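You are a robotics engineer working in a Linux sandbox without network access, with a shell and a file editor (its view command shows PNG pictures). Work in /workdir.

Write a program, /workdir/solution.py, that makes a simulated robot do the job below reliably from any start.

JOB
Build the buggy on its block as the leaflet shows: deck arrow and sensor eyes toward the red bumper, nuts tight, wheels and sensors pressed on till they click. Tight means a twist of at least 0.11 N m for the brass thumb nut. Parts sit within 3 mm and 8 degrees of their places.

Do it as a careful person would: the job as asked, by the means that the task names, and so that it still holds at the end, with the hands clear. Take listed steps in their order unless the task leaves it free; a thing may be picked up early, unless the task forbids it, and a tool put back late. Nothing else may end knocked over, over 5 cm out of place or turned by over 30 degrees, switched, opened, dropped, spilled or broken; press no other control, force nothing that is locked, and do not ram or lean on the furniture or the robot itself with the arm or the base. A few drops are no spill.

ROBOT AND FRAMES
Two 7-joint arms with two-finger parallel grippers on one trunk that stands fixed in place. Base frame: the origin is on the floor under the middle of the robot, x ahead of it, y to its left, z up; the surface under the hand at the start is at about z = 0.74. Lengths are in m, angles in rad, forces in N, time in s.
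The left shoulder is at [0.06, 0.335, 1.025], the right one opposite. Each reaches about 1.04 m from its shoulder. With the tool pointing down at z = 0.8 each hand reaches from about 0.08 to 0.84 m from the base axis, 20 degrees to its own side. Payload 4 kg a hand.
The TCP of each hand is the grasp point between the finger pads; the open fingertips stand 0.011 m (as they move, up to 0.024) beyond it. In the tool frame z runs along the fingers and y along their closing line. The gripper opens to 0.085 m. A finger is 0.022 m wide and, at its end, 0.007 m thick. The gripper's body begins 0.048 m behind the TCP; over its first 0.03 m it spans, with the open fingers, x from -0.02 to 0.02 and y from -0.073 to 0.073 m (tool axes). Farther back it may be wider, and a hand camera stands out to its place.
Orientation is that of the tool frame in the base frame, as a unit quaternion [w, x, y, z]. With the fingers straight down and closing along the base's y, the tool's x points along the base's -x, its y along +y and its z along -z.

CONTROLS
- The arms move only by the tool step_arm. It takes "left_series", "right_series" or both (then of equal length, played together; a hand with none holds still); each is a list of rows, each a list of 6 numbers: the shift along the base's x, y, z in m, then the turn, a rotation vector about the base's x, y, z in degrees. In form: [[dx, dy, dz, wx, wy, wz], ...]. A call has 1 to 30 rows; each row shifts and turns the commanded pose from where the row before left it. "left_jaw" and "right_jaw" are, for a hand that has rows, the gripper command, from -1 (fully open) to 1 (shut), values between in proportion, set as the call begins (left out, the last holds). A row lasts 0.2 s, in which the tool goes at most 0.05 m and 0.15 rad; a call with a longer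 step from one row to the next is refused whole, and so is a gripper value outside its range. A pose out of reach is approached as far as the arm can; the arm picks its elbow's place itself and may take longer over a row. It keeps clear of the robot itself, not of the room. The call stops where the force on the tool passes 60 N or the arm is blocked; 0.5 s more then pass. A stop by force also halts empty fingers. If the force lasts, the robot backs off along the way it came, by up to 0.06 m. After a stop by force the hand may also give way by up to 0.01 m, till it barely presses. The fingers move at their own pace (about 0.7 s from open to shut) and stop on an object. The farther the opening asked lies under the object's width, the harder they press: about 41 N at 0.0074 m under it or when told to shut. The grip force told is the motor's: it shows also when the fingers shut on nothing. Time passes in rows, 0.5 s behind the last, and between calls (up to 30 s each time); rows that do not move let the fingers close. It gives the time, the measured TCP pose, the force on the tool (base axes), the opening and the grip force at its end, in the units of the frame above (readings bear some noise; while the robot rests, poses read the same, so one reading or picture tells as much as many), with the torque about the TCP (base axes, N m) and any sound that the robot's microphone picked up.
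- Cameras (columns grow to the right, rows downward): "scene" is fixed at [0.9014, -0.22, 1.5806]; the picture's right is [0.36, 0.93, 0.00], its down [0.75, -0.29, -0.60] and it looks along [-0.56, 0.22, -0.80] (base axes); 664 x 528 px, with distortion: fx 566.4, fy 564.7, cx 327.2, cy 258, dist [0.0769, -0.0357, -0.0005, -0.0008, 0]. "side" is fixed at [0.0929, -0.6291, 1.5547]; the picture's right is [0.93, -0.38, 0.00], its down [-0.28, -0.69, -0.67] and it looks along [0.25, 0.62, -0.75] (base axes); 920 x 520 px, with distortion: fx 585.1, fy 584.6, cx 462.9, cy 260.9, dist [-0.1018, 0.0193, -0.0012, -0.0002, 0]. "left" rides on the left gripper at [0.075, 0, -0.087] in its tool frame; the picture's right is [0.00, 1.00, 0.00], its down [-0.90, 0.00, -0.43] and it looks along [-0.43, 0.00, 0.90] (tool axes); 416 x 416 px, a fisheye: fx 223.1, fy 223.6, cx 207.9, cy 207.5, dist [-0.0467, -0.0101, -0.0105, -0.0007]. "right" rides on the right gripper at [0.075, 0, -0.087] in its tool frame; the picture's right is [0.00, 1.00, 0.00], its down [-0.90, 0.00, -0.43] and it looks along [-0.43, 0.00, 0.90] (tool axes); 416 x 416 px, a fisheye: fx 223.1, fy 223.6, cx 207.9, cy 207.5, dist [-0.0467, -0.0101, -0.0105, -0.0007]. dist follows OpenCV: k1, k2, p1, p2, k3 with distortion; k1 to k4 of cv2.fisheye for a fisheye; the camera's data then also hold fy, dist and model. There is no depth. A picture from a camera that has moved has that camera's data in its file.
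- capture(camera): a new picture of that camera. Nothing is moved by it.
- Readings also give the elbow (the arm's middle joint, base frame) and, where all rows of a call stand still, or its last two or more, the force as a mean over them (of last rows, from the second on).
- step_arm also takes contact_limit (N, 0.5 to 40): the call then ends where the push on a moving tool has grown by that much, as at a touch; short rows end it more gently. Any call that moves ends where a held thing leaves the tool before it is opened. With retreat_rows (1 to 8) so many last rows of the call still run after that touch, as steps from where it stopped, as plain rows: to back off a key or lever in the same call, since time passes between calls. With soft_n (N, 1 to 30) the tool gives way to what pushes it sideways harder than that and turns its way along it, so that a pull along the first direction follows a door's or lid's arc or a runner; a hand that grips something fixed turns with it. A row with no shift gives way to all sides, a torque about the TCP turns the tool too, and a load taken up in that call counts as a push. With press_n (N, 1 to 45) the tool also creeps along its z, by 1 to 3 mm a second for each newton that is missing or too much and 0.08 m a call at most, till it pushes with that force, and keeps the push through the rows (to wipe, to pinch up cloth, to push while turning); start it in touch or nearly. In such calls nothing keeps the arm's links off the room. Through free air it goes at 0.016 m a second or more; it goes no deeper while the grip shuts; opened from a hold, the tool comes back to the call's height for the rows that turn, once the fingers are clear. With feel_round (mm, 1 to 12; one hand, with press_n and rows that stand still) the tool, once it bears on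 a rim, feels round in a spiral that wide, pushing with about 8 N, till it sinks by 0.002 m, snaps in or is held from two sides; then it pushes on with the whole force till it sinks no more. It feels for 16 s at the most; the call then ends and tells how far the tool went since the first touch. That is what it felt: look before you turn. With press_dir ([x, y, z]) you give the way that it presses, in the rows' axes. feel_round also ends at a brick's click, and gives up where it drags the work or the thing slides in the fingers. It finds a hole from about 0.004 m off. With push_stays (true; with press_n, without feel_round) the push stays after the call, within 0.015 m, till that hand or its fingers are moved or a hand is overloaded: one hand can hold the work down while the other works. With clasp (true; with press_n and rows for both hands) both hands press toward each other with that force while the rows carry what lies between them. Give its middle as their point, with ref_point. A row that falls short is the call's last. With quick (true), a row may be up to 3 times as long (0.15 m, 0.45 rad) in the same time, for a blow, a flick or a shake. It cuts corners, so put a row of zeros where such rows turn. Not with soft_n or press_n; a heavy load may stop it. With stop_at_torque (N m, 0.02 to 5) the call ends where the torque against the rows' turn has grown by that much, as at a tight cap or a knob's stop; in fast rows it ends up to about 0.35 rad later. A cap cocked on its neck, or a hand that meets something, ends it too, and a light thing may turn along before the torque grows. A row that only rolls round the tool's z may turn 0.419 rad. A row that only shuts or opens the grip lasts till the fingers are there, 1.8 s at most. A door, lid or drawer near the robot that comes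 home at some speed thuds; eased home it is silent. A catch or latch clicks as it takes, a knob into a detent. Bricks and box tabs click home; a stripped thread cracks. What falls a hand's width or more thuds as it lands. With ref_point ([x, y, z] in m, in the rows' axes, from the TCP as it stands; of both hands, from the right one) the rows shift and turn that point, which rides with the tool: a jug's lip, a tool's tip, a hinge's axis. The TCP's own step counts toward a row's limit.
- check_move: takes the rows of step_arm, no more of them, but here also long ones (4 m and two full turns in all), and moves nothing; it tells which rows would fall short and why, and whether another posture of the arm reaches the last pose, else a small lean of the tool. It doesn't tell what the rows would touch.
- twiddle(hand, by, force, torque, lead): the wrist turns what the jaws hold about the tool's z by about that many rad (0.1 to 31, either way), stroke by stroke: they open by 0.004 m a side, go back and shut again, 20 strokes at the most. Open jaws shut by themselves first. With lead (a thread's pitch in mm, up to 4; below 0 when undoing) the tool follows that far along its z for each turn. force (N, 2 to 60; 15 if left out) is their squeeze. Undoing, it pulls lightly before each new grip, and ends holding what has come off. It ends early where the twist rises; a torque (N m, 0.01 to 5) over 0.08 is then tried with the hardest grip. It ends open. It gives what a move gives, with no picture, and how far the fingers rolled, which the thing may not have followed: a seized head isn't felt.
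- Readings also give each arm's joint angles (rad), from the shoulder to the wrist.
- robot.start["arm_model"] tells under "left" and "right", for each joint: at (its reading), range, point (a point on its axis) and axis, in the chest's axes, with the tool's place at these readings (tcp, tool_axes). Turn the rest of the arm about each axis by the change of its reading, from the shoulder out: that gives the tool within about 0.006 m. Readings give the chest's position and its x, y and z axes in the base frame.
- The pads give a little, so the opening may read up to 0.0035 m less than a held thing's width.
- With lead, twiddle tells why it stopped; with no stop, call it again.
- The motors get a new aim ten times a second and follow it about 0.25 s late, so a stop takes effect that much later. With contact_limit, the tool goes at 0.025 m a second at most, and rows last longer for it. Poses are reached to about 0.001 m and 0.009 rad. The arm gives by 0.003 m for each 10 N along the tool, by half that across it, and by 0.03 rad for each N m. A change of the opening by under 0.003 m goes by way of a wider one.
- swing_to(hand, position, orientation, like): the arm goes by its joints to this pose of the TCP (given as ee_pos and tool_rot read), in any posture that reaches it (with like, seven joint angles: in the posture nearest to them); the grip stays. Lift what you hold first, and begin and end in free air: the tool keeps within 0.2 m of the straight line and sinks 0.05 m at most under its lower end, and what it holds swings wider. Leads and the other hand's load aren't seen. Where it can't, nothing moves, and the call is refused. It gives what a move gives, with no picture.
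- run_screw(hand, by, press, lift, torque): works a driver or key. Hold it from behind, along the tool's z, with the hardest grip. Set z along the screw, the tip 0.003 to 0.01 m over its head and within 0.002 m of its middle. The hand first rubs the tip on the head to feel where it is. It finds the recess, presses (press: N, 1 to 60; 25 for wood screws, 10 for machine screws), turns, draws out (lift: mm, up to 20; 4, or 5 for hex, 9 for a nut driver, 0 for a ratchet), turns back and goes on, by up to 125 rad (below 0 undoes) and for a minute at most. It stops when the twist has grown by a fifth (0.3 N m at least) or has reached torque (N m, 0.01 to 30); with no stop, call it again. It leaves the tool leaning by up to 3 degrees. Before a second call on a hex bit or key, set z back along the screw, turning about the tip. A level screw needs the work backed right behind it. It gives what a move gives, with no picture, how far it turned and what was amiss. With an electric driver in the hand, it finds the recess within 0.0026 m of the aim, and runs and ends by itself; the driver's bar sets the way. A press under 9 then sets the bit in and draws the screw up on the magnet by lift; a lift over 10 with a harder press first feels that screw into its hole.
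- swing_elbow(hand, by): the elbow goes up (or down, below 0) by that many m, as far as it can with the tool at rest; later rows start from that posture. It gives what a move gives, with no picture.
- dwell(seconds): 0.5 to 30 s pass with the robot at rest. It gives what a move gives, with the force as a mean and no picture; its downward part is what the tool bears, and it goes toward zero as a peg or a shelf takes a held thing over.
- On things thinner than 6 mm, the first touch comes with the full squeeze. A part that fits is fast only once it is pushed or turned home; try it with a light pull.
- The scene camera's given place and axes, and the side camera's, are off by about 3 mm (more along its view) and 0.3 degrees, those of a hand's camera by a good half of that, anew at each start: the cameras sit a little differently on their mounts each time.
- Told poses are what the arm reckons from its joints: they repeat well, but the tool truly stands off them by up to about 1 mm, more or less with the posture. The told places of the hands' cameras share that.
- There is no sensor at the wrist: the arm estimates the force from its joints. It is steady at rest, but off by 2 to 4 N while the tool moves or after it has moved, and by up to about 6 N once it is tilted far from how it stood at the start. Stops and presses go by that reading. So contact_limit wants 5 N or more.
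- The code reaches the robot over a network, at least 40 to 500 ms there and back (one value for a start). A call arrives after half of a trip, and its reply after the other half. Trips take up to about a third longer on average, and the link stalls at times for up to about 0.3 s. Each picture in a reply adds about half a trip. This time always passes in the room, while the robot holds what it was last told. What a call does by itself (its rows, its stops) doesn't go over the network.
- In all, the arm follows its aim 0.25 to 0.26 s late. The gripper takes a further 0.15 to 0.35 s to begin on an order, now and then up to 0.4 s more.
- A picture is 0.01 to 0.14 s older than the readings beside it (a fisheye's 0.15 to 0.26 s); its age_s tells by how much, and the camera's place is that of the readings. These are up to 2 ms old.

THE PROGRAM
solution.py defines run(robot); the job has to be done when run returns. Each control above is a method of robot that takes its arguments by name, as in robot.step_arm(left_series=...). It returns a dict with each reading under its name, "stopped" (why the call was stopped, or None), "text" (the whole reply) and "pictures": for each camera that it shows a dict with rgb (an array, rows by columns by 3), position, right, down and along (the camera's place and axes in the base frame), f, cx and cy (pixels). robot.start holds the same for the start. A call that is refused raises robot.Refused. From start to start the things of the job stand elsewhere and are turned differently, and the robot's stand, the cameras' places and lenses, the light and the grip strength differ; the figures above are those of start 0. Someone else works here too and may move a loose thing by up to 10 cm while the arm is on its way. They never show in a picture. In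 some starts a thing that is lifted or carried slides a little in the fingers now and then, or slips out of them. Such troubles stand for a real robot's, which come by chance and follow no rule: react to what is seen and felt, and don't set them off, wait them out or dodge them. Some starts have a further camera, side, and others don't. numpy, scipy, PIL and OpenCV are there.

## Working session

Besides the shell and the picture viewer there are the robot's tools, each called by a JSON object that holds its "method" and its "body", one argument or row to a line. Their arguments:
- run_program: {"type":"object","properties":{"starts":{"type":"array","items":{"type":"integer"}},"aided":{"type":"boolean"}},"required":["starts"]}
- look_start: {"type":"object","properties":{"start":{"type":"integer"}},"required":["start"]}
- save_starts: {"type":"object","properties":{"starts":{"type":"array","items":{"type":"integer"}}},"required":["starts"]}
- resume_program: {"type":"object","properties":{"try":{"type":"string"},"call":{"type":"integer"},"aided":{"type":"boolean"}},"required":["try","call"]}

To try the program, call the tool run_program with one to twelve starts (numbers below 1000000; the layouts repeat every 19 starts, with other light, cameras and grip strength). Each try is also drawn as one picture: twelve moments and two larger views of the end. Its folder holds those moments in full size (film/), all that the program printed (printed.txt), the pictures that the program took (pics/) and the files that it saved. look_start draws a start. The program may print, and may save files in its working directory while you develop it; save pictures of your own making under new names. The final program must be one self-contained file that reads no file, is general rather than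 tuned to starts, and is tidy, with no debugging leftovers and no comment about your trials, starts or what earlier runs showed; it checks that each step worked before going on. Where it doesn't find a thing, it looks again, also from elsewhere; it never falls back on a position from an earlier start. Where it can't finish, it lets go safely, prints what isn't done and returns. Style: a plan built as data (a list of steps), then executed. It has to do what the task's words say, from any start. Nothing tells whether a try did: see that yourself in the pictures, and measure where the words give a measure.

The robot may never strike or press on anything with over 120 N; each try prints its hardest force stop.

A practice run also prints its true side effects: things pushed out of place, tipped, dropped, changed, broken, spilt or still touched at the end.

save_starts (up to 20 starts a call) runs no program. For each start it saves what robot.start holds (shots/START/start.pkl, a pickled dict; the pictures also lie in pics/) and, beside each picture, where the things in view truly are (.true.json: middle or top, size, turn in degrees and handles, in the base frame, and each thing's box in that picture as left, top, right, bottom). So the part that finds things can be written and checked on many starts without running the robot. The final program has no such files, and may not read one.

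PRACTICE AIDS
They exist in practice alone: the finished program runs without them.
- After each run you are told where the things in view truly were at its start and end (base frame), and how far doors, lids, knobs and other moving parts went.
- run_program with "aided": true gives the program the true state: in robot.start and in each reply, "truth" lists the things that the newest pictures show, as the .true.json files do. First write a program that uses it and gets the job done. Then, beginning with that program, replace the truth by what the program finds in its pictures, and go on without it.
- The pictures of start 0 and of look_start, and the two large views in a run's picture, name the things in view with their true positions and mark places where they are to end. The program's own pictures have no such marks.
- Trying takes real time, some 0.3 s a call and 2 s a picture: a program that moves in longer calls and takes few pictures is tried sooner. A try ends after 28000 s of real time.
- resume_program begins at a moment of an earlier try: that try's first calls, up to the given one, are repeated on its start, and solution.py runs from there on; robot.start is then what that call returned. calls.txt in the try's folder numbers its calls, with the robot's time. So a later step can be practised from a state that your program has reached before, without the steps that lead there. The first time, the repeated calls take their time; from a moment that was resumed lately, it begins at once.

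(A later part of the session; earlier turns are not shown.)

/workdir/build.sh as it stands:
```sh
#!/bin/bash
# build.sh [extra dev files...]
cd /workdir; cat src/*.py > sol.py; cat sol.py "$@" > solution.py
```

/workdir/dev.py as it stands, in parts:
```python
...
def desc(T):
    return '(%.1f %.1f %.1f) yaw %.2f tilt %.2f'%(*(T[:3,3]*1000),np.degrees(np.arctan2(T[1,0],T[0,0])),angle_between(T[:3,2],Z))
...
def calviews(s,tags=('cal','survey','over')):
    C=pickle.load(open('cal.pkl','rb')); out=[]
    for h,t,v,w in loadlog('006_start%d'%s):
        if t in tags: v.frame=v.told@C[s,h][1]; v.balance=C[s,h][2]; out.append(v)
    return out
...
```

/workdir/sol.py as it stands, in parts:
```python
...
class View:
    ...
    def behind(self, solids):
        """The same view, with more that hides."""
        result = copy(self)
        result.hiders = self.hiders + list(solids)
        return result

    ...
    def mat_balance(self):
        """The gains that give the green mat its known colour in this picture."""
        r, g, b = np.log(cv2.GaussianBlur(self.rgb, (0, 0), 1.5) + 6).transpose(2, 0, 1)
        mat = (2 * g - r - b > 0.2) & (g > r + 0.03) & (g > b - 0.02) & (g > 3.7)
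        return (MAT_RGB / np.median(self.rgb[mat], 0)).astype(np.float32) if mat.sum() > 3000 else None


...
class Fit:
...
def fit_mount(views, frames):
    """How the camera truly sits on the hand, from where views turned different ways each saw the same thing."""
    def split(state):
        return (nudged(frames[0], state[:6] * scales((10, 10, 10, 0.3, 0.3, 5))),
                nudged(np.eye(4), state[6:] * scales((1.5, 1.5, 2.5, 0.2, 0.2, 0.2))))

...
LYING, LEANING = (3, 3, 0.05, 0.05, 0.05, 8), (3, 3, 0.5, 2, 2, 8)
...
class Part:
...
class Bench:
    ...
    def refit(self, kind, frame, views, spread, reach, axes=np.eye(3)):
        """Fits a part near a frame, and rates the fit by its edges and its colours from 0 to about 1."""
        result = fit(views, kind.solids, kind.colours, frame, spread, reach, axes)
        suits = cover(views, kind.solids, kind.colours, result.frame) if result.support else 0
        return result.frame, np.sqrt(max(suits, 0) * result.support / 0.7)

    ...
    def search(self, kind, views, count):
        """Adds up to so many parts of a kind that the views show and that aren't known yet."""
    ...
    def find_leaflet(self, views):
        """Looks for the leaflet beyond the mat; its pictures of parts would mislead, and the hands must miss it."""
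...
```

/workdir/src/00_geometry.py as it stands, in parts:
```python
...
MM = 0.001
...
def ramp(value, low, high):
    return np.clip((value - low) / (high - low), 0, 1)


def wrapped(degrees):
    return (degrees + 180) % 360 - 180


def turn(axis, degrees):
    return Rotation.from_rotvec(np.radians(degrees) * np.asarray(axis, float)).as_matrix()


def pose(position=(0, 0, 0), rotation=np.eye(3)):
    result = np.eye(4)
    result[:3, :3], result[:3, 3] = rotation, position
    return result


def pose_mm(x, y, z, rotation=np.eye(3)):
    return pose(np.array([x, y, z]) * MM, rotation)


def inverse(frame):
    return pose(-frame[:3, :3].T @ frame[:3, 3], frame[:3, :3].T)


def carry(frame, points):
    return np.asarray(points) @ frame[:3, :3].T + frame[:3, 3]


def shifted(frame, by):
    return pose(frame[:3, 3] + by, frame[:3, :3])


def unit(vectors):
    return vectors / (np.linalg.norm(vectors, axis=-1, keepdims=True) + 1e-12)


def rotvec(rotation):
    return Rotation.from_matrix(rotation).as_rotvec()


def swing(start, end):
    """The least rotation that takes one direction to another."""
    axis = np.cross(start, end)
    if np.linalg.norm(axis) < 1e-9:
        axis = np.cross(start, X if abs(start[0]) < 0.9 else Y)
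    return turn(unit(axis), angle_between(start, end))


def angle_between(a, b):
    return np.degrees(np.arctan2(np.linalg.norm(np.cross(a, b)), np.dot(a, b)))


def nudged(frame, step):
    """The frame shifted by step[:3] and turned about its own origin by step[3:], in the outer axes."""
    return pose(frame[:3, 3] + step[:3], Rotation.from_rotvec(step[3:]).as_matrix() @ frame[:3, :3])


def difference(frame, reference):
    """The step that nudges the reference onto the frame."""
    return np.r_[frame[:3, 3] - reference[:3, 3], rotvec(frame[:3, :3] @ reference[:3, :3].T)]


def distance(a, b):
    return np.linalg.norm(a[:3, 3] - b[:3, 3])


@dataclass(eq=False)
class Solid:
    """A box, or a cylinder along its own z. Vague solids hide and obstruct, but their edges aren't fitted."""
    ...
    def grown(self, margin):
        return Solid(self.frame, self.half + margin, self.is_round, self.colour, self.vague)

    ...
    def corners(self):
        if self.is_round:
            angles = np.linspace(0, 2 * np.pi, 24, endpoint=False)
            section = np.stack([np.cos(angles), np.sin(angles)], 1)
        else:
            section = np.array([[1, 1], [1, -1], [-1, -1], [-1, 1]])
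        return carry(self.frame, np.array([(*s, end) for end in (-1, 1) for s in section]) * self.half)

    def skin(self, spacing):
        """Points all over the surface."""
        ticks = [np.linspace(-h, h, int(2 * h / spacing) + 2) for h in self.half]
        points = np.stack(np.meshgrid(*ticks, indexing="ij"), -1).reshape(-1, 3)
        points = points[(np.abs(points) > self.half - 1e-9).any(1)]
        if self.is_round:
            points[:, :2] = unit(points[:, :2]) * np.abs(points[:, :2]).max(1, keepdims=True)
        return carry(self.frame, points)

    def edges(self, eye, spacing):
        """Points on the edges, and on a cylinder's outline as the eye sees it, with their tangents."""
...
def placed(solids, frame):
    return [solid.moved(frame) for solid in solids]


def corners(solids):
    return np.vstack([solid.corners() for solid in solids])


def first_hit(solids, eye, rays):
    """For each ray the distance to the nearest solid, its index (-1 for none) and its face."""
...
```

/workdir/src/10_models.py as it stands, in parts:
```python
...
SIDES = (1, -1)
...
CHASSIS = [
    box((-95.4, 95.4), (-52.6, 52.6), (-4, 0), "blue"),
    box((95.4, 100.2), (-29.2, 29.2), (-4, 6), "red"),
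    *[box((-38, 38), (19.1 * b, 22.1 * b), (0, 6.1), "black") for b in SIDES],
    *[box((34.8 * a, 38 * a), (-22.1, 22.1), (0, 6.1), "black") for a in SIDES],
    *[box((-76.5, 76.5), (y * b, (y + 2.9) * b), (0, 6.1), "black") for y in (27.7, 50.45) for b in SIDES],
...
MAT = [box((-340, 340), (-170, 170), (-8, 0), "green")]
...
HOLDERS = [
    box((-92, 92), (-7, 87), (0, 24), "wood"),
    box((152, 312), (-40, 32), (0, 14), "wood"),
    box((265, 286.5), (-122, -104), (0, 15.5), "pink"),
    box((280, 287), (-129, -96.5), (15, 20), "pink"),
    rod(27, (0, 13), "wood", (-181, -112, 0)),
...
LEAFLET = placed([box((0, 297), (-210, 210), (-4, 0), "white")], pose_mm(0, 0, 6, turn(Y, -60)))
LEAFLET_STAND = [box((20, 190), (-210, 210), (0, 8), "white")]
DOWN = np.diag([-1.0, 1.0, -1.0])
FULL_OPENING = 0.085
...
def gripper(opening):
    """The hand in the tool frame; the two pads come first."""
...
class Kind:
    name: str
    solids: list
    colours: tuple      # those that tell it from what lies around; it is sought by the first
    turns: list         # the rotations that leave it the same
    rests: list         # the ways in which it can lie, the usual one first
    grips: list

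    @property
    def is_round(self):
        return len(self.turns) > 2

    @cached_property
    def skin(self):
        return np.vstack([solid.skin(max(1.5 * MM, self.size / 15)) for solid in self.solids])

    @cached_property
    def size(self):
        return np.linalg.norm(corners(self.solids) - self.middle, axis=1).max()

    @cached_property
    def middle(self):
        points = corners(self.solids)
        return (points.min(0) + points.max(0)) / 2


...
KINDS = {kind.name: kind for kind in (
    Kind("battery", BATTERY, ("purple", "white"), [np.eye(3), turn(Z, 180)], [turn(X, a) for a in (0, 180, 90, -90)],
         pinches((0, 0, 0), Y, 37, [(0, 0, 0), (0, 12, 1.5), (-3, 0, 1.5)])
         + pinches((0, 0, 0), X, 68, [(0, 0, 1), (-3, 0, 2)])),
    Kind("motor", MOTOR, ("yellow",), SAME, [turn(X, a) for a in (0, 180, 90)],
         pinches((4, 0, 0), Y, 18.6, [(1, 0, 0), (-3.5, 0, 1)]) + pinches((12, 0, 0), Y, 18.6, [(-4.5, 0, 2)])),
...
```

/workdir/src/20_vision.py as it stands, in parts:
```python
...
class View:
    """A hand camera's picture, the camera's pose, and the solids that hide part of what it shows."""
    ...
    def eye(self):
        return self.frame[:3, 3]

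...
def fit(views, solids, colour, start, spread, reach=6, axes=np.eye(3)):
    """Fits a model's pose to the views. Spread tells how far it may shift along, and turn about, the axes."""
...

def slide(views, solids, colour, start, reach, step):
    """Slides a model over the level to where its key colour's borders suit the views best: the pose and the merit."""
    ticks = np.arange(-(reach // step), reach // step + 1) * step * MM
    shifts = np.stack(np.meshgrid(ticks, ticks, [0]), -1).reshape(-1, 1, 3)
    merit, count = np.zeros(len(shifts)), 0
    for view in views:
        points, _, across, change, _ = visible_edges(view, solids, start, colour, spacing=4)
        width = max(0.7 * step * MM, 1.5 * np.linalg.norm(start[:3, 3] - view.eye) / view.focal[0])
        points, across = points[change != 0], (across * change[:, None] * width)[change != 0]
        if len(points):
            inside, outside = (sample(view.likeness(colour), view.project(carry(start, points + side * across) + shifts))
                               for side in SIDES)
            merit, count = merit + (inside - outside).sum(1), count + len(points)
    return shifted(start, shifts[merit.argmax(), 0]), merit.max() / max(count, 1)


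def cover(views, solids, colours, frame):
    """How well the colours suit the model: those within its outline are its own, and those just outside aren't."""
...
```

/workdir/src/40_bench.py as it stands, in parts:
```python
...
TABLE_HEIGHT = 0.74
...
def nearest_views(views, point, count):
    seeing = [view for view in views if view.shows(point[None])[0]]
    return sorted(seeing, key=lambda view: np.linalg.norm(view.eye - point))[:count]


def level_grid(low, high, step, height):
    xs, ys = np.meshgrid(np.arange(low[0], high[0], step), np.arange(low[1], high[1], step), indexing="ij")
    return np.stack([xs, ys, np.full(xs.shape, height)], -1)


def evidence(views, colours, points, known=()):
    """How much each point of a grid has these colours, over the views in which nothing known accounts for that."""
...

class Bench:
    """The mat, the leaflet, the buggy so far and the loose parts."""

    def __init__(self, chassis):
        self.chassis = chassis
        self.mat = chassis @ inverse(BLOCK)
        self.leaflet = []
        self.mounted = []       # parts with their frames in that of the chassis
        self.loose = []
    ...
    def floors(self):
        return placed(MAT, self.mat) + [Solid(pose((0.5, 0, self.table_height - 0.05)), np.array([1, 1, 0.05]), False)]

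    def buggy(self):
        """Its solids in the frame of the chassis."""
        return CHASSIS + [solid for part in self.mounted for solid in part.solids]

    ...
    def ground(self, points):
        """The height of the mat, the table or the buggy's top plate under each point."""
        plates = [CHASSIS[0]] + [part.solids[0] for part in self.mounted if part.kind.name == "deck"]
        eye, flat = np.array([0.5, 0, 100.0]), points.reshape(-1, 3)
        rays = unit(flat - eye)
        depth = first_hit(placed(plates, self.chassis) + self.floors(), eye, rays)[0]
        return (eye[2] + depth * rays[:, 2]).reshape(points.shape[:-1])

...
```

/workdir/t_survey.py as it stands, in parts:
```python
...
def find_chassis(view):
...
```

```bash
cd /workdir && python - <<'E'
import re
p='src/00_geometry.py'; s=open(p).read()
s=s.replace('''def unit(vectors):''','''def backed(tool, by):
    """The tool drawn back along its fingers."""
    return shifted(tool, -by * tool[:3, 2])


def unit(vectors):''')
s=s.replace('''        """Points all over the surface."""
        ticks = [np.linspace(-h, h, int(2 * h / spacing) + 2) for h in self.half]
        points = np.stack(np.meshgrid(*ticks, indexing="ij"), -1).reshape(-1, 3)
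        points = points[(np.abs(points) > self.half - 1e-9).any(1)]
        if self.is_round:
            points[:, :2] = unit(points[:, :2]) * np.abs(points[:, :2]).max(1, keepdims=True)
        return carry(self.frame, points)
''','''        """Points all over the surface."""
        return carry(self.frame, surface(tuple(self.half), self.is_round, spacing))
''')
s=s.replace('''@dataclass(eq=False)
class Solid:''','''@lru_cache(maxsize=None)
def surface(half, is_round, spacing):
    ticks = [np.linspace(-h, h, int(2 * h / spacing) + 2) for h in half]
    points = np.stack(np.meshgrid(*ticks, indexing="ij"), -1).reshape(-1, 3)
    points = points[(np.abs(points) > np.array(half) - 1e-9).any(1)]
    if is_round:
        points[:, :2] = unit(points[:, :2]) * np.abs(points[:, :2]).max(1, keepdims=True)
    return points


@dataclass(eq=False)
class Solid:''')
open(p,'w').write(s)

p='src/10_models.py'; s=open(p).read()
s=s.replace('''    @cached_property
    def skin(self):''','''    def alike(self, frame, reference):
        """Of the frames that give the part the same place and looks, the one turned least from the reference."""
        if not self.is_round:
            return max((frame @ pose(rotation=spin) for spin in self.turns), key=lambda f: np.vdot(f[:3, :3], reference[:3, :3]))
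        axis = max((frame[:3, :3] @ spin[:, 2] for spin in self.turns), key=lambda a: a @ reference[:3, 2])
        return pose(frame[:3, 3], swing(reference[:3, 2], axis) @ reference[:3, :3])

    @cached_property
    def skin(self):''')
open(p,'w').write(s)

p='src/20_vision.py'; s=open(p).read()
s=s.replace('''def slide(views, solids, colour, start, reach, step):
    """Slides a model over the level to where its key colour's borders suit the views best: the pose and the merit."""
    ticks = np.arange(-(reach // step), reach // step + 1) * step * MM
    shifts = np.stack(np.meshgrid(ticks, ticks, [0]), -1).reshape(-1, 1, 3)''','''def slide(views, solids, colour, start, reach, step, plane=(X, Y)):
    """Slides a model over a plane to where its key colour's borders suit the views best: the pose and the merit."""
    ticks = np.arange(-(reach // step), reach // step + 1) * step * MM
    shifts = np.stack(np.meshgrid(ticks, ticks), -1).reshape(-1, 1, 2) @ np.array(plane)''')
open(p,'w').write(s)

p='src/40_bench.py'; s=open(p).read()
s=s.replace('''        """The height of the mat, the table or the buggy's top plate under each point."""''','''        """The height of the mat, the table, the deck's stand or the buggy's top plate under each point."""''')
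s=s.replace("first_hit(placed(plates, self.chassis) + self.floors(), eye, rays)[0]","first_hit(placed(plates, self.chassis) + placed(HOLDERS[1:2], self.mat) + self.floors(), eye, rays)[0]")
open(p,'w').write(s)
E
cat > src/30_hand.py <<'E'
# ---------------------------------------------------------------- moving

STILL = [0.0] * 6
UPPER_ARM, FOREARM, WRIST_TO_TCP = 0.421, 0.314, 0.31
ELBOW_UP = [0, 0.26, 0, 1.66, 0, 1.22, 0]
FAST, SLOW, CREEP = 45 * MM, 15 * MM, 2 * MM      # lengths of a row


class Trouble(Exception):
    """A step didn't work; it may work when tried anew."""


def tool_rotation(yaw, lean=(0, 0, 0)):
    """Fingers down, turned by yaw degrees, then leant by a rotation vector in degrees."""
    return Rotation.from_rotvec(np.radians(lean)).as_matrix() @ turn(Z, yaw) @ DOWN


def yaw_and_lean(rotation):
    lean = swing(-Z, rotation[:, 2])
    flat = lean.T @ rotation @ DOWN
    return np.degrees(np.arctan2(flat[1, 0], flat[0, 0])), np.degrees(rotvec(lean))


def as_row(step):
    return [*map(float, step[:3]), *map(float, np.degrees(step[3:]))]


class Hand:
    """One arm with its gripper and camera."""

    def __init__(self, robot, name):
        self.robot, self.name, self.reading = robot, name, robot.start
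        self.side = 1 if name == "left" else -1
        model = robot.start["arm_model"][name]
        self.shoulder = np.array(robot.start["chest position"]) + model["point"][1]
        self.roll_sign = -np.sign(np.dot(model["axis"][6], np.array(model["tool_axes"])[:, 2]))
        self.aim = self.tool
        self.mount, self.balance = np.eye(4), np.ones(3, np.float32)
        self.load = None        # the part that it holds, with its frame in that of the tool
        self.parked = False
        self.refused = []       # poses that the arm turned out not to reach

    @property
    def tool(self):
        w, x, y, z = self.reading[self.name + "_tool_rot"]
        return pose(self.reading[self.name + "_ee_pos"], Rotation.from_quat([x, y, z, w]).as_matrix())

    @property
    def opening(self):
        return self.reading[self.name + "_grip_width"]

    @property
    def force(self):
        return np.array(self.reading[self.name + "_ft_force"])

    def solids(self):
        """The gripper and its load in the tool frame."""
        return gripper(self.opening) + (self.load.solids if self.load else [])

    def posture(self, tools):
        """With the elbow up: the wrist's distance from the shoulder, its bend, and its roll from mid-range."""
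        to_wrist = tools[..., :3, 3] - WRIST_TO_TCP * tools[..., :3, 2] - self.shoulder
        span, way = np.linalg.norm(to_wrist, axis=-1), unit(to_wrist)
        along = np.clip((span ** 2 + FOREARM ** 2 - UPPER_ARM ** 2) / (2 * span * FOREARM), -1, 1)[..., None]
        forearm = along * way - np.sqrt(1 - along ** 2) * unit(Z - way * way[..., 2:])
        x, y, z = np.einsum("...i,...ij->j...", forearm, tools[..., :3, :3])
        return span, np.degrees(np.arctan2(np.hypot(x, y), z)), np.degrees(np.arctan2(y, x))

    def strain(self, tools):
        """How awkward poses are for the arm: 0 is easy, and from 10 on they are likely out of reach."""
        span, bend, roll = self.posture(tools)
        lean = np.degrees(np.arccos(np.clip(-tools[..., 2, 2], -1, 1)))
        strain = (10 * ramp(span, 0.33, 0.245) ** 2 + 10 * ramp(span, 0.62, 0.728) ** 2 + 10 * ramp(bend, 90, 118) ** 2
                  + 5 * ramp(bend, 30, 5) ** 2 + 10 * ramp(np.abs(roll), 110, 185) ** 2 + (roll / 180) ** 2
                  + (lean / 30) ** 2 + 50 * ((lean > 63) | (span > 0.735) | (span < 0.23) | (bend > 122)))
        for refused in self.refused:
            strain += 20 * ((np.linalg.norm(tools[..., :3, 3] - refused[:3, 3], axis=-1) < 0.07)
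                            & ((tools[..., :3, :3] * refused[:3, :3]).sum((-1, -2)) > 2.85))
        return strain

    def route(self, waypoints):
        """Poses close together through the waypoints, with the wrist rolling the way that its range allows."""
        here, roll = self.aim, np.degrees(self.roll_sign * self.reading[self.name + "_joint angles"][6])
        poses = [here]
        for goal, step in waypoints:
            (yaw, lean), (goal_yaw, goal_lean) = yaw_and_lean(here[:3, :3]), yaw_and_lean(goal[:3, :3])
            by, goal_roll = wrapped(goal_yaw - yaw), self.posture(goal)[2]
            if abs(by) > 20 or distance(goal, here) > 0.1:
                by += 360 * np.round((goal_roll - roll - by) / 360)
                roll = goal_roll
            count = max(distance(goal, here) / step, (abs(by) + np.linalg.norm(goal_lean - lean)) / 8.2)
            count = int(np.ceil(count + 1e-6))
            for k in np.arange(1, count + 1) / count:
                poses.append(pose(here[:3, 3] + k * (goal[:3, 3] - here[:3, 3]),
                                  tool_rotation(yaw + k * by, lean + k * (goal_lean - lean))))
            here = goal
        return poses

    @staticmethod
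    def rows(poses):
        return [as_row(difference(after, before)) for before, after in zip(poses, poses[1:])]

    def can_follow(self, *goals):
        """Asks the robot whether the arm gets through these poses."""
        poses = self.route([(goal, FAST) for goal in goals])
        picks = np.unique(np.linspace(0, len(poses) - 1, 30).round().astype(int))
        try:
            reply = self.robot.check_move(**{self.name + "_series": self.rows([poses[i] for i in picks])})
        except self.robot.Refused:
            return False
        return "fall short" not in reply["text"]

    def call(self, control, **arguments):
        self.parked = False
        self.reading = getattr(self.robot, control)(**arguments)
        return self.reading

    def play(self, rows, opening=None, **options):
        """Runs rows, and tells whether they ran to their end."""
        if opening is not None:
            options[self.name + "_jaw"] = float(np.clip(1 - 2 * opening / FULL_OPENING, -1, 1))
        for first in range(0, len(rows), 30):
            self.call("step_arm", **{self.name + "_series": rows[first:first + 30]}, **options)
            for row in rows[first:first + 30]:
                self.aim = nudged(self.aim, np.r_[row[:3], np.radians(row[3:])])
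            off = difference(self.tool, self.aim)
            astray = np.linalg.norm(off[:3]) > 4 * MM or np.linalg.norm(off[3:]) > 0.04
            if self.reading["stopped"] or astray or "press_n" in options:
                self.aim = self.tool
            if self.reading["stopped"] or astray:
                return False
        return True

    def move(self, *waypoints, opening=None, rest=0, **options):
        """Goes through waypoints, each a pose and the length of a row on the way to it."""
        return self.play(self.rows(self.route(waypoints)) + [STILL] * rest, opening, **options)

    def shift(self, by, step, **options):
        return self.move((shifted(self.aim, by), step), **options)

    def settle(self, goal, way):
        """Takes out what the tool stands off the line that leads to a goal along a way."""
        for _ in range(3):
            off = difference(goal, self.tool)
            off[:3] -= way * (off[:3] @ way)
            if np.linalg.norm(off[:3]) < 0.25 * MM and np.linalg.norm(off[3:]) < 0.004:
                break
            self.move((nudged(self.aim, 0.8 * off), SLOW))

    def set_opening(self, opening):
        self.play([STILL], opening)

    def press(self, way, force, seconds, **options):
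        self.play([STILL] * round(seconds / 0.2), press_n=force, press_dir=[*map(float, way)], **options)

    def unfold(self, goal):
        """Goes to a pose in free air by the joints, which brings the elbow back up."""
        x, y, z, w = Rotation.from_matrix(goal[:3, :3]).as_quat()
        try:
            self.call("swing_to", hand=self.name, position=goal[:3, 3].tolist(), orientation=[w, x, y, z], like=ELBOW_UP)
        except self.robot.Refused:
            return
        self.aim = goal if distance(goal, self.tool) < 4 * MM else self.tool

    def look(self):
        picture = self.robot.capture(camera=self.name)["pictures"][self.name]
        view = View(picture, self.mount, placed(gripper(self.opening)[:-2], self.tool))
        view.balance = self.balance
        return view


E
cat > src/50_planning.py <<'E'
# ---------------------------------------------------------------- choosing grips and ways

HOVER = 45 * MM
RELEASE = 2.5 * MM      # how far each finger draws back from a part that it lets go


class Room:
    """What a hand must keep clear of, between some places."""

    def __init__(self, bench, solids, *places):
        places = np.array([place[:3, 3] for place in places])
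        points = np.vstack([solid.skin(3 * MM) for solid in solids if solid not in bench.leaflet] + [bench.mat_rim()])
        self.points = points[((points > places.min(0) - 0.3) & (points < places.max(0) + 0.3)).all(1)]
        self.slabs = [floor.grown(-MM) for floor in bench.floors()] + [sheet.grown(12 * MM) for sheet in bench.leaflet]

    def gap(self, solids, frames):
        """How near a body comes to anything in any of its frames; all beyond 2 cm counts as that much."""
        points, gap = corners(solids), 0.02
        low, high = points.min(0) - gap, points.max(0) + gap
        for frame in frames:
            near = carry(inverse(frame), self.points)
            near = near[((near > low) & (near < high)).all(1)]
            gap = min(gap, *(slab.gap(carry(frame, points)).min() for slab in self.slabs),
                      *(solid.gap(near).min() for solid in solids if len(near)))
            if gap < 0:
                break
        return gap

    def crowding(self, solids, frames):
        gap = self.gap(solids, frames)
        return 10 * ramp(gap, 3 * MM, 0) ** 2 + 50 * (gap < 0)


def cheapest(options, costs, extra, bound):
    """The option with the least cost under a bound; the extra cost is only worked out where it could matter."""
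    best = None
    for i in np.argsort(costs):
        if costs[i] >= bound:
            break
        cost = costs[i] + extra(options[i])
        if cost < bound:
            best, bound = options[i], cost
    return best, bound


@dataclass
class Transfer:
    hand: Hand
    part: Part
    grip: Grip
    margin: float       # between each open finger and the part
    pick: np.ndarray    # poses of the tool
    place: np.ndarray
    cost: float


def plan_transfer(bench, hands, part, goals, entry, accept=lambda grip: True, bound=25.0):
    """The easiest hand, grip and poses that take a part to one of the goals, along an entry; None if there is none."""
    kind, others = part.kind, bench.solids(without=part)
    around, beside = (Room(bench, solids, part.frame) for solids in (others + part.solids, others))
    there = Room(bench, others, *goals)
    spins = np.array([pose(rotation=spin) for spin in kind.turns])
    starts, ends = part.frame @ spins, np.concatenate([goal @ spins for goal in goals])
    options = []
    for hand in hands:
        for grip in filter(accept, kind.grips):
            picks, places = starts @ grip.tool, ends @ grip.tool
            pick_costs, place_costs = hand.strain(picks), hand.strain(places)
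            own = grip.cost + 0.5 * hand.parked
            options.append((own + pick_costs.min() + place_costs.min(), own, hand, grip, picks, pick_costs, places, place_costs))

    best = None
    for least, own, hand, grip, picks, pick_costs, places, place_costs in sorted(options, key=lambda option: option[0])[:150]:
        if least >= bound - 0.3:
            break
        shut, loose = gripper(grip.width), gripper(grip.width + 2 * RELEASE)

        def at_place(tool):
            cost = there.crowding(loose, [tool, backed(tool, 15 * MM), backed(tool, HOVER)])
            return cost if cost > 50 else max(cost, there.crowding(shut, [tool, shifted(tool, -entry / 2), shifted(tool, -entry)]))

        place, place_cost = cheapest(places, place_costs, at_place, bound - own - pick_costs.min())
        for margin, haste in ((5 * MM, 0), (3 * MM, 1.5)) if place is not None else ():
            wide = gripper(grip.width + 2 * margin)

            def at_pick(tool):
                cost = beside.crowding(shut, [tool])
                return cost if cost > 50 else max(cost, around.crowding(wide, [tool, backed(tool, 15 * MM), backed(tool, HOVER)]))

            pick, pick_cost = cheapest(picks, pick_costs, at_pick, bound - own - place_cost - haste)
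            if pick is not None:
                bound = own + place_cost + haste + pick_cost
                best = Transfer(hand, part, grip, margin, pick, place, bound)
    return best


def clear_way(bench, hand, goal, extra=()):
    """Waypoints up, across and down to a goal, no higher than the hand and its load need to pass over everything."""
    room, body = Room(bench, bench.solids() + list(extra), hand.aim, goal), hand.solids()
    for level in np.arange(max(hand.aim[2, 3], goal[2, 3]), 1.1, 15 * MM).tolist() + [1.1]:
        up, over = (shifted(end, (level - end[2, 3]) * Z) for end in (hand.aim, goal))
        across = hand.route([(up, 1), (over, 25 * MM)])[1:]
        if room.gap(body, across) > 12 * MM:
            break
    return [up, over, goal]


E
python - <<'E'
p='/workdir/src/40_bench.py'; s=open(p).read()
s=s.replace('''    def buggy(self):''','''    def mat_rim(self):
        points = carry(self.mat, MAT[0].edges(Z, 3 * MM)[0])
        return points[points[:, 2] > self.mat[2, 3] - 0.1 * MM] - MM * Z

    def buggy(self):''')
s=s.replace('''class Bench:''','''def find_chassis(views):
    """The frame of the chassis, with x toward its red bumper; None if the views don't show it."""
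    points = level_grid((0.15, -0.6), (0.85, 0.6), 5 * MM, TABLE_HEIGHT + 36 * MM)
    blue = cv2.GaussianBlur(evidence(views, ("blue",), points), (0, 0), 7)
    point = points[np.unravel_index(blue.argmax(), blue.shape)]
    views = nearest_views(views, point, 2)
    rough, _ = max((slide(views, CHASSIS, "blue", pose(point, turn(Z, yaw)), 40, 3) for yaw in range(0, 180, 5)),
                   key=lambda pair: pair[1])
    ends = [fit(views, CHASSIS, "blue", rough @ pose(rotation=turn(Z, yaw)), (5, 5, 0.05, 0.05, 0.05, 3), 4) for yaw in (0, 180)]
    best = max(ends, key=lambda end: cover(views, CHASSIS[1:2], ("red",), end.frame))
    return best.frame if best.support > 0.3 else None


class Bench:''')
open(p,'w').write(s)
E
./build.sh; cat > e1.py <<'E'
from dev import *
import time
for s in (2,4,5):
    vs=calviews(s,('over',)); t=time.time(); print(desc(find_chassis(vs)),time.time()-t, desc(pickle.load(open('cal.pkl','rb'))[s,'right'][0]))
E
python e1.py; ls c*.py; cat c9.py | head -40
```

```text
(535.5 -69.7 776.0) yaw -90.13 tilt 0.00 2.374002695083618 (535.8 -69.3 775.8) yaw -90.10 tilt 0.16
(534.7 -20.1 776.0) yaw -89.98 tilt 0.01 1.995779037475586 (535.0 -21.0 775.8) yaw -90.03 tilt 0.07
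(533.6 -70.1 776.0) yaw -89.89 tilt 0.00 2.0082929134368896 (534.8 -70.7 776.9) yaw -89.89 tilt 0.19
c1.py
c2.py
c3.py
c4.py
c5.py
c6.py
c7.py
c8.py
c9.py
from bundle import *
C=pickle.load(open('cal.pkl','rb')); mounts={k:v[1] for k,v in C.items()}
def make(W=205,H=270): return [box((0,H),(-W,W),(-3,0),'white')]
ims=[]
for s,(x,y,yaw) in {4:(0.735,-0.11,14),5:(0.76,-0.08,6),2:(0.73,-0.12,-2)}.items():
    vs=calviews(s,('survey','over'))
    best=max(((slide(vs,make(W),'white',pose((x,y,0.746),turn(Z,yaw)@turn(Y,-60)),70,5),W) for W in range(160,230,10)),key=lambda r:r[0][1])
    P,F,_,_=bundle([(v,0,(s,v.hand)) for v in vs],make,dict(W=best[1]),'white',{0:best[0][0]},mounts,free_mount=False,pspread=(20,20,2,3,5,5),widths=(11,8,6,4,3,2),psig=20,verbose=False)
    print(s,best[1],best[0][1],P,desc(F[0]))
    p=pickle.load(open('shots/%d/start.pkl'%s,'rb'))['pictures']['scene']; p={k:(np.array(v) if isinstance(v,list) else v) for k,v in p.items()}; im=p['rgb'].copy()
    for h in range(0,330,20):
        for sd in SIDES:
            u=lib0.project(p,carry(F[0],[[h*MM,sd*P['W']*MM,0]]))[0].astype(int); cv2.circle(im,tuple(u.tolist()),2,(255,0,0) if h%100 else (0,0,255),-1)
    ims.append(im)
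save('v/a.png',grid(ims[:2],2,1.2))
```

```bash
cd /workdir && cat > src/45_steps.py <<'E'
# ---------------------------------------------------------------- the leaflet's steps

@dataclass(eq=False)
class Step:
    title: str
    kind: str
    seat: np.ndarray    # where the part belongs, in the frame of the chassis
    depth: float        # how many mm it goes from first meeting its seat till it is home
    finish: str         # "lay", "screw" or "click"
    way: tuple = (0, 0, -1)


CORNERS = [(a, b, f"{end} {side}") for a, end in zip(SIDES, ("front", "rear")) for b, side in zip(SIDES, ("left", "right"))]
PLAN = [
    Step("battery", "battery", pose_mm(0, 0, 9.5), 6, "lay"),
    *[Step(f"{name} motor", "motor", pose_mm(40.45 * a, 40.5 * b, 11, np.diag([a, b, a * b])), 6, "lay") for a, b, name in CORNERS],
    *[Step(f"{name} spacer", "spacer", pose_mm(85 * a, 36 * b, 11.5), 34, "lay") for a, b, name in CORNERS],
    Step("deck", "deck", pose_mm(0, 0, 27), 11, "lay"),
    *[Step(f"{name} nut", "nut", pose_mm(85 * a, 36 * b, 32), 7, "screw") for a, b, name in CORNERS],
    *[Step(f"{name} wheel", "wheel", pose_mm(61 * a, 64 * b, 11, turn(X, 90 * b)), 14, "click", (0, -b, 0)) for a, b, name in CORNERS],
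    Step("sonar", "sonar", pose_mm(78.5, 0, 35), 6.5, "click"),
    Step("scanner", "scanner", pose_mm(-18, 0, 52), 9, "click"),
]
SEARCH_ORDER = ("deck", "motor", "battery", "wheel", "scanner", "sonar", "nut", "spacer")


E
cat > src/60_builder.py <<'E'
# ---------------------------------------------------------------- doing it

PARKING = {"left": pose((0.42, 0.42, 1.06), tool_rotation(180)), "right": pose((0.42, -0.54, 1.06), tool_rotation(180))}


class Builder:
    def __init__(self, robot):
        self.hands = [Hand(robot, name) for name in ("right", "left")]
        self.bench = None
        self.to_do = list(PLAN)

    def other(self, hand):
        return self.hands[hand is self.hands[0]]

    # getting about

    def travel(self, hand, goal, opening=None, rest=0):
        goals = clear_way(self.bench, hand, goal) if self.bench else [goal]
        if not hand.move(*[(goal, FAST) for goal in goals], opening=opening, rest=rest):
            raise Trouble(f"the {hand.name} hand didn't get through: {hand.reading['stopped'] or 'out of reach'}")

    def park(self, hand):
        if not hand.parked:
            goal = PARKING[hand.name]
            aside = pose(goal[:3, 3], tool_rotation(yaw_and_lean(hand.aim[:3, :3])[0]))
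            hand.move((shifted(hand.aim, Z * max(0, 0.96 - hand.aim[2, 3])), FAST), (aside, FAST))
            hand.unfold(goal)
            hand.parked = True

    def look_from(self, hand, goal):
        self.park(self.other(hand))
        self.travel(hand, goal, FULL_OPENING, rest=2)
        return hand.look()

    # finding things

    def prepare(self):
        """Finds the chassis, learns how the cameras sit, and finds the parts."""
        for hand in self.hands:
            self.park(hand)
        views, chassis = [], None
        for hand, y in zip(self.hands * 2, (-0.12, 0.12, -0.3, 0.3)):
            views.append(self.look_from(hand, pose((0.42, y, 1.06), tool_rotation(180 - 90 * hand.side))))
            chassis = find_chassis(views)
            if chassis is not None:
                break
        else:
            raise Trouble("the chassis is nowhere to be seen")
        self.bench, views, found = Bench(chassis), [], [chassis]
        for hand in self.hands:
            found.append(self.calibrate(hand))
            views += self.survey(hand)
        self.bench = Bench(nudged(chassis, np.mean([difference(frame, chassis) for frame in found[1:]], 0) * [1, 1, 0.5, 0, 0, 1]))
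        self.bench.find_leaflet(views)
        for name in SEARCH_ORDER:
            self.bench.search(KINDS[name], views, self.missing(name))

    def missing(self, name):
        return sum(step.kind == name for step in self.to_do) - sum(part.kind.name == name for part in self.bench.loose)

    def calibrate(self, hand):
        """Looks at the chassis from all round; sets the camera's mount and colour balance, and gives the chassis."""
        chassis, views, frames = self.bench.chassis, [], []
        for yaw, lean in ((80, 0), (130, 25), (180, 0), (230, -25), (280, 0)):
            rotation = tool_rotation(yaw - 30 * hand.side, (lean, 0, 0))
            goal = pose(chassis[:3, 3] - rotation @ [0.055, 0, 0.085], rotation)
            self.park(self.other(hand))
            if hand.can_follow(goal):
                views.append(self.look_from(hand, goal))
        balances = [balance for balance in (view.mat_balance() for view in views) if balance is not None]
        if balances:
            hand.balance = np.median(balances, 0)
        for view in views:
            view.balance = hand.balance
            start = slide([view], CHASSIS, "blue", chassis, 8, 2)[0]
            frames.append(fit([view], CHASSIS, "blue", start, (4, 4, 4, 0.5, 0.5, 2), 6).frame)
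        chassis, hand.mount = fit_mount(views, frames)
        return chassis

    def survey(self, hand):
        middle = self.bench.mat[:3, 3]
        spots = [(-0.09, 0.06), (0.12, 0.06), (0.12, 0.25), (-0.09, 0.25), (-0.09, 0.42), (0.12, 0.42)]
        return [self.look_from(hand, pose((max(middle[0] + dx, 0.35), middle[1] + hand.side * dy, 0.93),
                                          tool_rotation(180 - 90 * hand.side))) for dx, dy in spots]

    def locate(self, part, view):
        """Updates where a part lies from a close view, and tells whether it is still there."""
        kind, views = part.kind, [view.behind(self.bench.solids(without=part))]
        start = slide(views, kind.solids, kind.colours, part.frame, 6, 1)[0]
        frame, rating = self.bench.refit(kind, start, views, LYING, 4)
        if rating > 0.45:
            part.frame = kind.alike(frame, part.frame)
        return rating > 0.45

    def track_buggy(self, hand, view):
        bench = self.bench
        views = [view.behind([solid for part in bench.loose for solid in part.solids]
                             + (placed(hand.load.solids, hand.tool) if hand.load else []))]
        result = fit(views, bench.buggy(), ("blue", "orange"), bench.chassis, (2, 2, 0.05, 0.05, 0.05, 1.5), 4)
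        bench.chassis = result.frame
        return result

    def track_load(self, hand, view):
        kind = hand.load.kind
        frame, rating = self.bench.refit(kind, hand.tool @ hand.load.frame, [view], (1, 0.3, 0.5, 0.4, 3, 0.4), 3, hand.tool[:3, :3])
        hand.load.frame = inverse(hand.tool) @ frame
        return rating

    # handling

    def choose(self, step):
        seat, way = self.seat(step)
        best = None
        parts = [part for part in self.bench.loose if part.kind.name == step.kind]

        def effort(part):
            off = difference(part.kind.alike(seat, part.frame), part.frame)
            return np.linalg.norm(off[:3]) + np.linalg.norm(off[3:]) / 5

        for part in sorted(parts, key=effort):
            accept = (lambda grip: np.allclose(np.abs(grip.tool[:3, 2]), Z) and abs(grip.tool[0, 3]) < MM) if step.finish == "screw" else (lambda grip: True)
            best = plan_transfer(self.bench, self.hands, part, [seat], way * (step.depth + 10) * MM, accept, best.cost if best else 25) or best
            if best and best.cost < 5:
                break
        return best

    def seat(self, step):
        return self.bench.chassis @ step.seat, self.bench.chassis[:3, :3] @ step.way

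    def pick(self, transfer):
        hand, part, grip = transfer.hand, transfer.part, transfer.grip
        self.park(self.other(hand))
        tool_on_part = inverse(part.frame) @ transfer.pick
        self.travel(hand, backed(transfer.pick, HOVER), grip.width + 2 * transfer.margin, rest=2)
        if not self.locate(part, hand.look()):
            raise Trouble(f"the {part.kind.name} isn't where it was")
        tool = part.frame @ tool_on_part
        hand.move((backed(tool, 30 * MM), SLOW))
        if not hand.move((tool, 4 * MM), contact_limit=8):
            raise Trouble(f"the fingers met something on the way to the {part.kind.name}")
        hand.set_opening(0)
        if not -5 * MM < hand.opening - grip.width < 2 * MM:
            raise Trouble(f"the fingers didn't shut on the {part.kind.name} as they should")
        meant = inverse(grip.tool)
        off = difference(part.kind.alike(inverse(hand.tool) @ part.frame, meant), meant)
        hand.load = Part(part.kind, nudged(meant, off * [1, 0, 1, 0, 1, 0]))
        self.bench.loose.remove(part)
        hand.shift(20 * MM * Z, SLOW)

    def home(self, hand, step):
        """The pose of the tool that has its load in its seat."""
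        return hand.load.kind.alike(self.seat(step)[0], hand.tool @ hand.load.frame) @ inverse(hand.load.frame)

    def bring(self, transfer, step):
        hand, way = transfer.hand, self.seat(step)[1]
        self.travel(hand, shifted(transfer.place, -way * (step.depth + 14) * MM), rest=2)
        view = hand.look()
        self.track_buggy(hand, view)
        self.track_load(hand, view)

    def insert(self, hand, step):
        home, way = self.home(hand, step), self.seat(step)[1]

        def short():
            return (home[:3, 3] - hand.tool[:3, 3]) @ way

        hand.move((shifted(home, -way * (step.depth + 4) * MM), 5 * MM))
        hand.settle(home, way)
        hand.shift(way * (short() + 1.5 * MM), CREEP, contact_limit=6)
        if short() > 2 * MM:
            hand.press(way, 10, 1, feel_round=3)
        if short() > 2 * MM:
            hand.shift(way * (short() + 1.5 * MM), CREEP, contact_limit=10)
        return short()

    def let_go(self, hand):
        part = Part(hand.load.kind, hand.tool @ hand.load.frame)
        hand.set_opening(hand.opening + 2 * MM + 2 * RELEASE)
        hand.load = None
        hand.move((backed(hand.aim, HOVER), SLOW), rest=2)
        return part

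    def do(self, step):
        transfer = self.choose(step)
        hand = transfer.hand
        self.pick(transfer)
        self.bring(transfer, step)
        self.insert(hand, step)
        part = self.let_go(hand)
        view = hand.look()
        self.track_buggy(hand, view)
        frame, rating = self.bench.refit(part.kind, self.seat(step)[0], [view.behind(self.bench.solids())], (1, 1, 0.3, 0.5, 0.5, 1), 3)
        self.bench.mounted.append(Part(part.kind, inverse(self.bench.chassis) @ frame))
        self.to_do.remove(step)
E
cat > t_dev.py <<'E'


# ======== development wrapper
import pickle, time, re, traceback, base64, zlib
np.set_printoptions(precision=2, suppress=True, linewidth=200)
STATE = None
VIEWS = []
def mm(v): return np.round(np.asarray(v) * 1000, 1)
def dsc(T): return '(%.1f %.1f %.1f) yaw %.1f tilt %.1f' % (*(T[:3, 3] * 1000), np.degrees(np.arctan2(T[1, 0], T[0, 0])), angle_between(T[:3, 2], Z))
def dtool(T):
    y, l = yaw_and_lean(T[:3, :3]); return '%s y%.0f l%s' % (mm(T[:3, 3]), y, l[:2].round(0))
def doff(a, b, axes=np.eye(3)):
    d = difference(a, b); return '%s mm %s deg' % (mm(d[:3] @ axes), np.degrees(d[3:] @ axes).round(2))
class Logged:
    def __init__(self, robot, n=0):
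        self.robot, self.start, self.Refused, self.n, self.t = robot, robot.start, robot.Refused, n, robot.start.get('time', 0)
    def __getattr__(self, name):
        def f(**k):
            self.n += 1
            try: r = getattr(self.robot, name)(**k)
            except self.Refused as e:
                print('  #%d %s REFUSED %s' % (self.n, name, str(e)[:300])); raise
            self.t = r.get('time', self.t)
            if name == 'check_move':
                if 'fall short' in r['text']: print('  #%d check: %s' % (self.n, r['text'][:250].replace('\n', ' ')))
            elif name != 'capture':
                h = k.get('hand') or ('left' if 'left_series' in k else 'right')
                o = {a: (np.round(b, 2).tolist() if not isinstance(b, str) else b) for a, b in k.items() if 'series' not in a and a not in ('hand', 'like', 'orientation')}
                rest = [l for l in r['text'].split('\n') if l.strip() and not re.match(r'(left_|right_|time|chest)', l)]
                print('  #%d t%.0f %s %s n%d %s -> %s w%.1f F%s %s %s' % (self.n, self.t, name[:5], h[0], len(k.get(h + '_series', [])), o or '', mm(r[h + '_ee_pos']), r[h + '_grip_width'] * 1000,
                      np.round(r[h + '_ft_force'], 1), 'STOP ' + r['stopped'] if r['stopped'] else '', ' | '.join(rest)[:420]))
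                self.last = r
            return r
        return f
def wrap(owner, name, after=None, before=None):
    old = getattr(owner, name) if not isinstance(owner, dict) else owner[name]
    def new(*a, **k):
        b = before(*a, **k) if before else None
        t = time.process_time(); r = old(*a, **k)
        if after: after(r, b, time.process_time() - t, *a, **k)
        return r
    if isinstance(owner, dict): owner[name] = new
    else: setattr(owner, name, new)
def freeze(B):
    b = B.bench; P = lambda ps: [(p.kind.name, p.frame) for p in ps]
    return dict(n=B.hands[0].robot.n, t=B.hands[0].robot.t, to_do=[PLAN.index(s) for s in B.to_do],
                bench=b and dict(chassis=b.chassis, mat=b.mat, leaflet=b.leaflet[0].frame @ inverse(LEAFLET[0].frame) if b.leaflet else None, mounted=P(b.mounted), loose=P(b.loose)),
                hands=[dict(aim=h.aim, mount=h.mount, balance=h.balance, parked=h.parked, refused=h.refused, load=h.load and P([h.load])[0]) for h in B.hands])
def thaw(B, s):
    P = lambda ps: [Part(KINDS[k], f) for k, f in ps]
    d = s['bench']; b = B.bench = Bench(d['chassis']); b.mat = d['mat']; b.mounted, b.loose = P(d['mounted']), P(d['loose'])
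    b.leaflet = [] if d['leaflet'] is None else placed(LEAFLET + LEAFLET_STAND, d['leaflet'])
    B.to_do = [PLAN[i] for i in s['to_do']]
    for h, d in zip(B.hands, s['hands']):
        h.__dict__.update(d); h.load = d['load'] and P([d['load']])[0]
STATES = {}
def keep(B, tag):
    STATES[tag] = freeze(B); print('STATE', tag, 'call', STATES[tag]['n'], 't %.1f' % STATES[tag]['t'])
def instrument(B):
    def looked(v, b, t, h):
        import inspect
        tag = [f.function for f in inspect.stack()[2:6]]
        VIEWS.append(dict(n=h.robot.n, hand=h.name, tag=tag, rgb=v.rgb.astype(np.uint8), told=v.told, frame=v.frame, focal=v.focal, centre=v.centre, lens=v.lens, balance=v.balance, tool=h.tool, opening=h.opening, state=freeze(B)))
        print('  #%d look %d %s %s' % (h.robot.n, len(VIEWS) - 1, tag[0], dtool(h.tool)), 'off aim', doff(h.tool, h.aim), np.degrees(h.reading[h.name + '_joint angles']).round())
    wrap(Hand, 'look', looked)
    wrap(globals(), 'plan_transfer', lambda r, b, t, bench, hands, part, *a, **k: print(' plan %s %s %.1fs' % (part.kind.name, dsc(part.frame), t), r and '%s cost %.1f grip %.1f m%.0f pick %s place %s' % (r.hand.name, r.cost, r.grip.cost, r.margin * 1000, dtool(r.pick), dtool(r.place))))
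    wrap(Builder, 'locate', lambda r, b, t, s, p, *a: print(' locate', r, doff(p.frame, b), dsc(p.frame)), lambda s, p, *a: p.frame.copy())
    wrap(Builder, 'track_buggy', lambda r, b, t, s, *a: print(' buggy', doff(s.bench.chassis, b), dsc(s.bench.chassis), getattr(r, 'support', r), getattr(r, 'count', '')), lambda s, *a: s.bench.chassis.copy())
    wrap(Builder, 'track_load', lambda r, b, t, s, h, *a: print(' load', h.load and doff(h.load.frame, b), r), lambda s, h, *a: h.load.frame.copy())
    wrap(Builder, 'calibrate', lambda r, b, t, s, h: print(' calibrated', dsc(r), doff(h.mount, np.eye(4)), h.balance))
    wrap(Builder, 'insert', lambda r, b, t, s, h, st, *a: print(' inserted short', r and mm(r), h.load and doff(h.tool, s.home(h, st))), lambda s, h, st, *a: keep(s, 'i%d' % PLAN.index(st)))
    wrap(Bench, 'search', lambda r, b, t, s, k, v, n, *a: print(' search', k.name, n, '%.1fs' % t, [dsc(p.frame) for p in r]))
    wrap(Bench, 'find_leaflet', lambda r, b, t, s, v: print(' leaflet', r, s.leaflet and dsc(s.leaflet[0].frame)))
    def done(r, b, t, s, st):
        p = s.bench.mounted[-1]; print('DONE', st.title, doff(p.frame, p.kind.alike(st.seat, p.frame)))
    wrap(Builder, 'do', done, lambda s, st: (keep(s, 's%d' % PLAN.index(st)), print('STEP', PLAN.index(st), st.title)))
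    globals()['DEBUG'] = lambda n, p, f, r: print('    cand', n, mm(p), None if f is None else dsc(f), round(r, 2))
def run(robot):
    state = pickle.loads(zlib.decompress(base64.b64decode(STATE))) if STATE else None
    B = Builder(Logged(robot, state['n'] if state else 0))
    if state: thaw(B, state)
    instrument(B)
    try: main(B)
    except Exception: print(traceback.format_exc()[-1500:])
    finally:
        keep(B, 'end')
        pickle.dump(dict(views=VIEWS, states=STATES), open('log.pkl', 'wb'))
E
cat > t_main.py <<'E'
def main(B):
    if B.bench is None: B.prepare()
    for step in list(B.to_do):
        if PLAN.index(step) >= 6: break
        B.do(step)
E
cat > resume.py <<'E'
import sys,pickle,glob,base64,zlib
d=glob.glob('runs/%03d_*'%int(sys.argv[1]))[0]; s=pickle.load(open(d+'/log.pkl','rb'))['states'][sys.argv[2]]
open('t_state.py','w').write('STATE = %r\n'%base64.b64encode(zlib.compress(pickle.dumps(s))).decode())
print(d,'call',s['n'],'t',s['t']); print([l for l in open(d+'/calls.txt') if l.split()[0]==str(s['n'])])
E
cat >> dev.py <<'E'
def runlog(n):
    L=pickle.load(open(glob.glob('runs/%03d_*'%n)[0]+'/log.pkl','rb')); out=[]
    for d in L['views']:
        v=View.__new__(View); v.__dict__.update(d); v.rgb=v.rgb.astype(np.float32); v.maps={}
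        v.hiders=placed(gripper(v.opening)[:-2],v.tool); out.append(v)
    return out,L['states']
def bench_of(s):
    P=lambda ps:[Part(KINDS[k],f) for k,f in ps]
    d=s['bench']; b=Bench(d['chassis']); b.mat=d['mat']; b.mounted,b.loose=P(d['mounted']),P(d['loose'])
    b.leaflet=[] if d['leaflet'] is None else placed(LEAFLET+LEAFLET_STAND,d['leaflet']); return b
class FakeRobot:
    def __init__(s,n=0): s.start=pickle.load(open('shots/%d/start.pkl'%n,'rb'))
def dtool(T):
    y,l=yaw_and_lean(T[:3,:3]); return '%s y%.0f l%s'%((T[:3,3]*1000).round(),y,l[:2].round(0))
E
./build.sh t_dev.py t_main.py; cat > e2.py <<'E'
from dev import *
import time,sys
vs=calviews(4,('survey',)); T=pickle.load(open('cal.pkl','rb'))[4,'right'][0]; b=Bench(pose([*T[:2,3],0.776],turn(Z,-90))); b.find_leaflet(vs)
B=Builder(FakeRobot()); B.bench=b
for k in SEARCH_ORDER: print(k,len(b.search(KINDS[k],vs,B.missing(k))))
for st in PLAN:
    t=time.time(); r=B.choose(st)
    print(st.title,'%.1fs'%(time.time()-t), r and '%s cost %.1f grip %.1f m%.0f pick %s place %s' % (r.hand.name, r.cost, r.grip.cost, r.margin * 1000, dtool(r.pick), dtool(r.place)))
    if r: b.loose.remove(r.part)
    b.mounted.append(Part(KINDS[st.kind],st.seat))
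E
python e2.py
```

```text
deck 1
motor 4
battery 1
wheel 4
scanner 1
sonar 0
nut 4
spacer 4
battery 0.8s left cost 2.1 grip 0.0 m5 pick [357. 275. 780.] y103 l[-0.  0.] place [535. -21. 808.] y90 l[0. 0.]
front left motor 0.3s right cost 2.2 grip 1.0 m5 pick [521. 148. 785.] y-91 l[15. -0.] place [576. -72. 813.] y-90 l[15.  0.]
front right motor 0.4s right cost 2.3 grip 1.0 m5 pick [468. 148. 785.] y-88 l[15.  1.] place [495. -72. 813.] y-90 l[15.  0.]
rear left motor 0.1s None
rear right motor 0.4s left cost 2.4 grip 1.0 m5 pick [521. 274. 785.] y-90 l[-15.  -0.] place [495.  31. 813.] y-90 l[-15.  -0.]
front left spacer 2.2s right cost 0.4 grip 0.3 m5 pick [355. -35. 781.] y-135 l[-0.  0.] place [ 570. -110.  809.] y-105 l[0. 0.]
front right spacer 5.0s left cost 0.6 grip 0.3 m5 pick [ 339. -225.  781.] y120 l[-0.  0.] place [ 500. -110.  809.] y105 l[0. 0.]
rear left spacer 1.8s left cost 0.5 grip 0.3 m5 pick [354. 110. 781.] y135 l[0. 0.] place [570.  68. 809.] y105 l[0. 0.]
rear right spacer 2.5s right cost 0.3 grip 0.3 m5 pick [299.   8. 773.] y-120 l[0. 0.] place [500.  68. 809.] y-105 l[0. 0.]
deck 0.1s right cost 0.0 grip 0.0 m5 pick [ 490. -235.  794.] y180 l[-0. -0.] place [535.  -3. 831.] y-180 l[0. 0.]
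front left nut 0.5s right cost 0.3 grip 0.0 m5 pick [450. -90. 774.] y-165 l[ 0. -0.] place [ 571. -106.  829.] y-150 l[0. 0.]
front right nut 0.5s left cost 0.4 grip 0.0 m5 pick [566. 130. 774.] y165 l[0. 0.] place [ 499. -106.  829.] y135 l[0. 0.]
rear left nut 0.4s right cost 1.4 grip 0.0 m5 pick [297. 179. 766.] y-135 l[0. 0.] place [571.  64. 829.] y-135 l[0. 0.]
rear right nut 0.4s right cost 1.2 grip 0.0 m5 pick [ 396. -396.  766.] y165 l[-0. -0.] place [499.  64. 829.] y-135 l[ 0. -0.]
front left wheel 3.3s right cost 4.2 grip 0.5 m5 pick [ 606. -202.  784.] y-0 l[-15.   0.] place [603. -82. 794.] y-180 l[ 0. -0.]
front right wheel 1.3s right cost 0.5 grip 0.5 m5 pick [ 606. -299.  785.] y-180 l[ 0. -0.] place [467. -82. 794.] y-180 l[ 0. -0.]
rear left wheel 2.7s left cost 4.2 grip 0.5 m5 pick [606. 164. 784.] y1 l[15.  0.] place [603.  40. 794.] y-180 l[ 0. -0.]
rear right wheel 1.1s left cost 0.5 grip 0.5 m5 pick [606. 260. 785.] y180 l[-0. -0.] place [467.  40. 794.] y-180 l[ 0. -0.]
sonar 0.0s None
scanner 0.1s left cost 0.6 grip 0.0 m5 pick [395. 361. 773.] y-180 l[ 0. 15.] place [538.  -0. 852.] y-135 l[-11.  11.]
```

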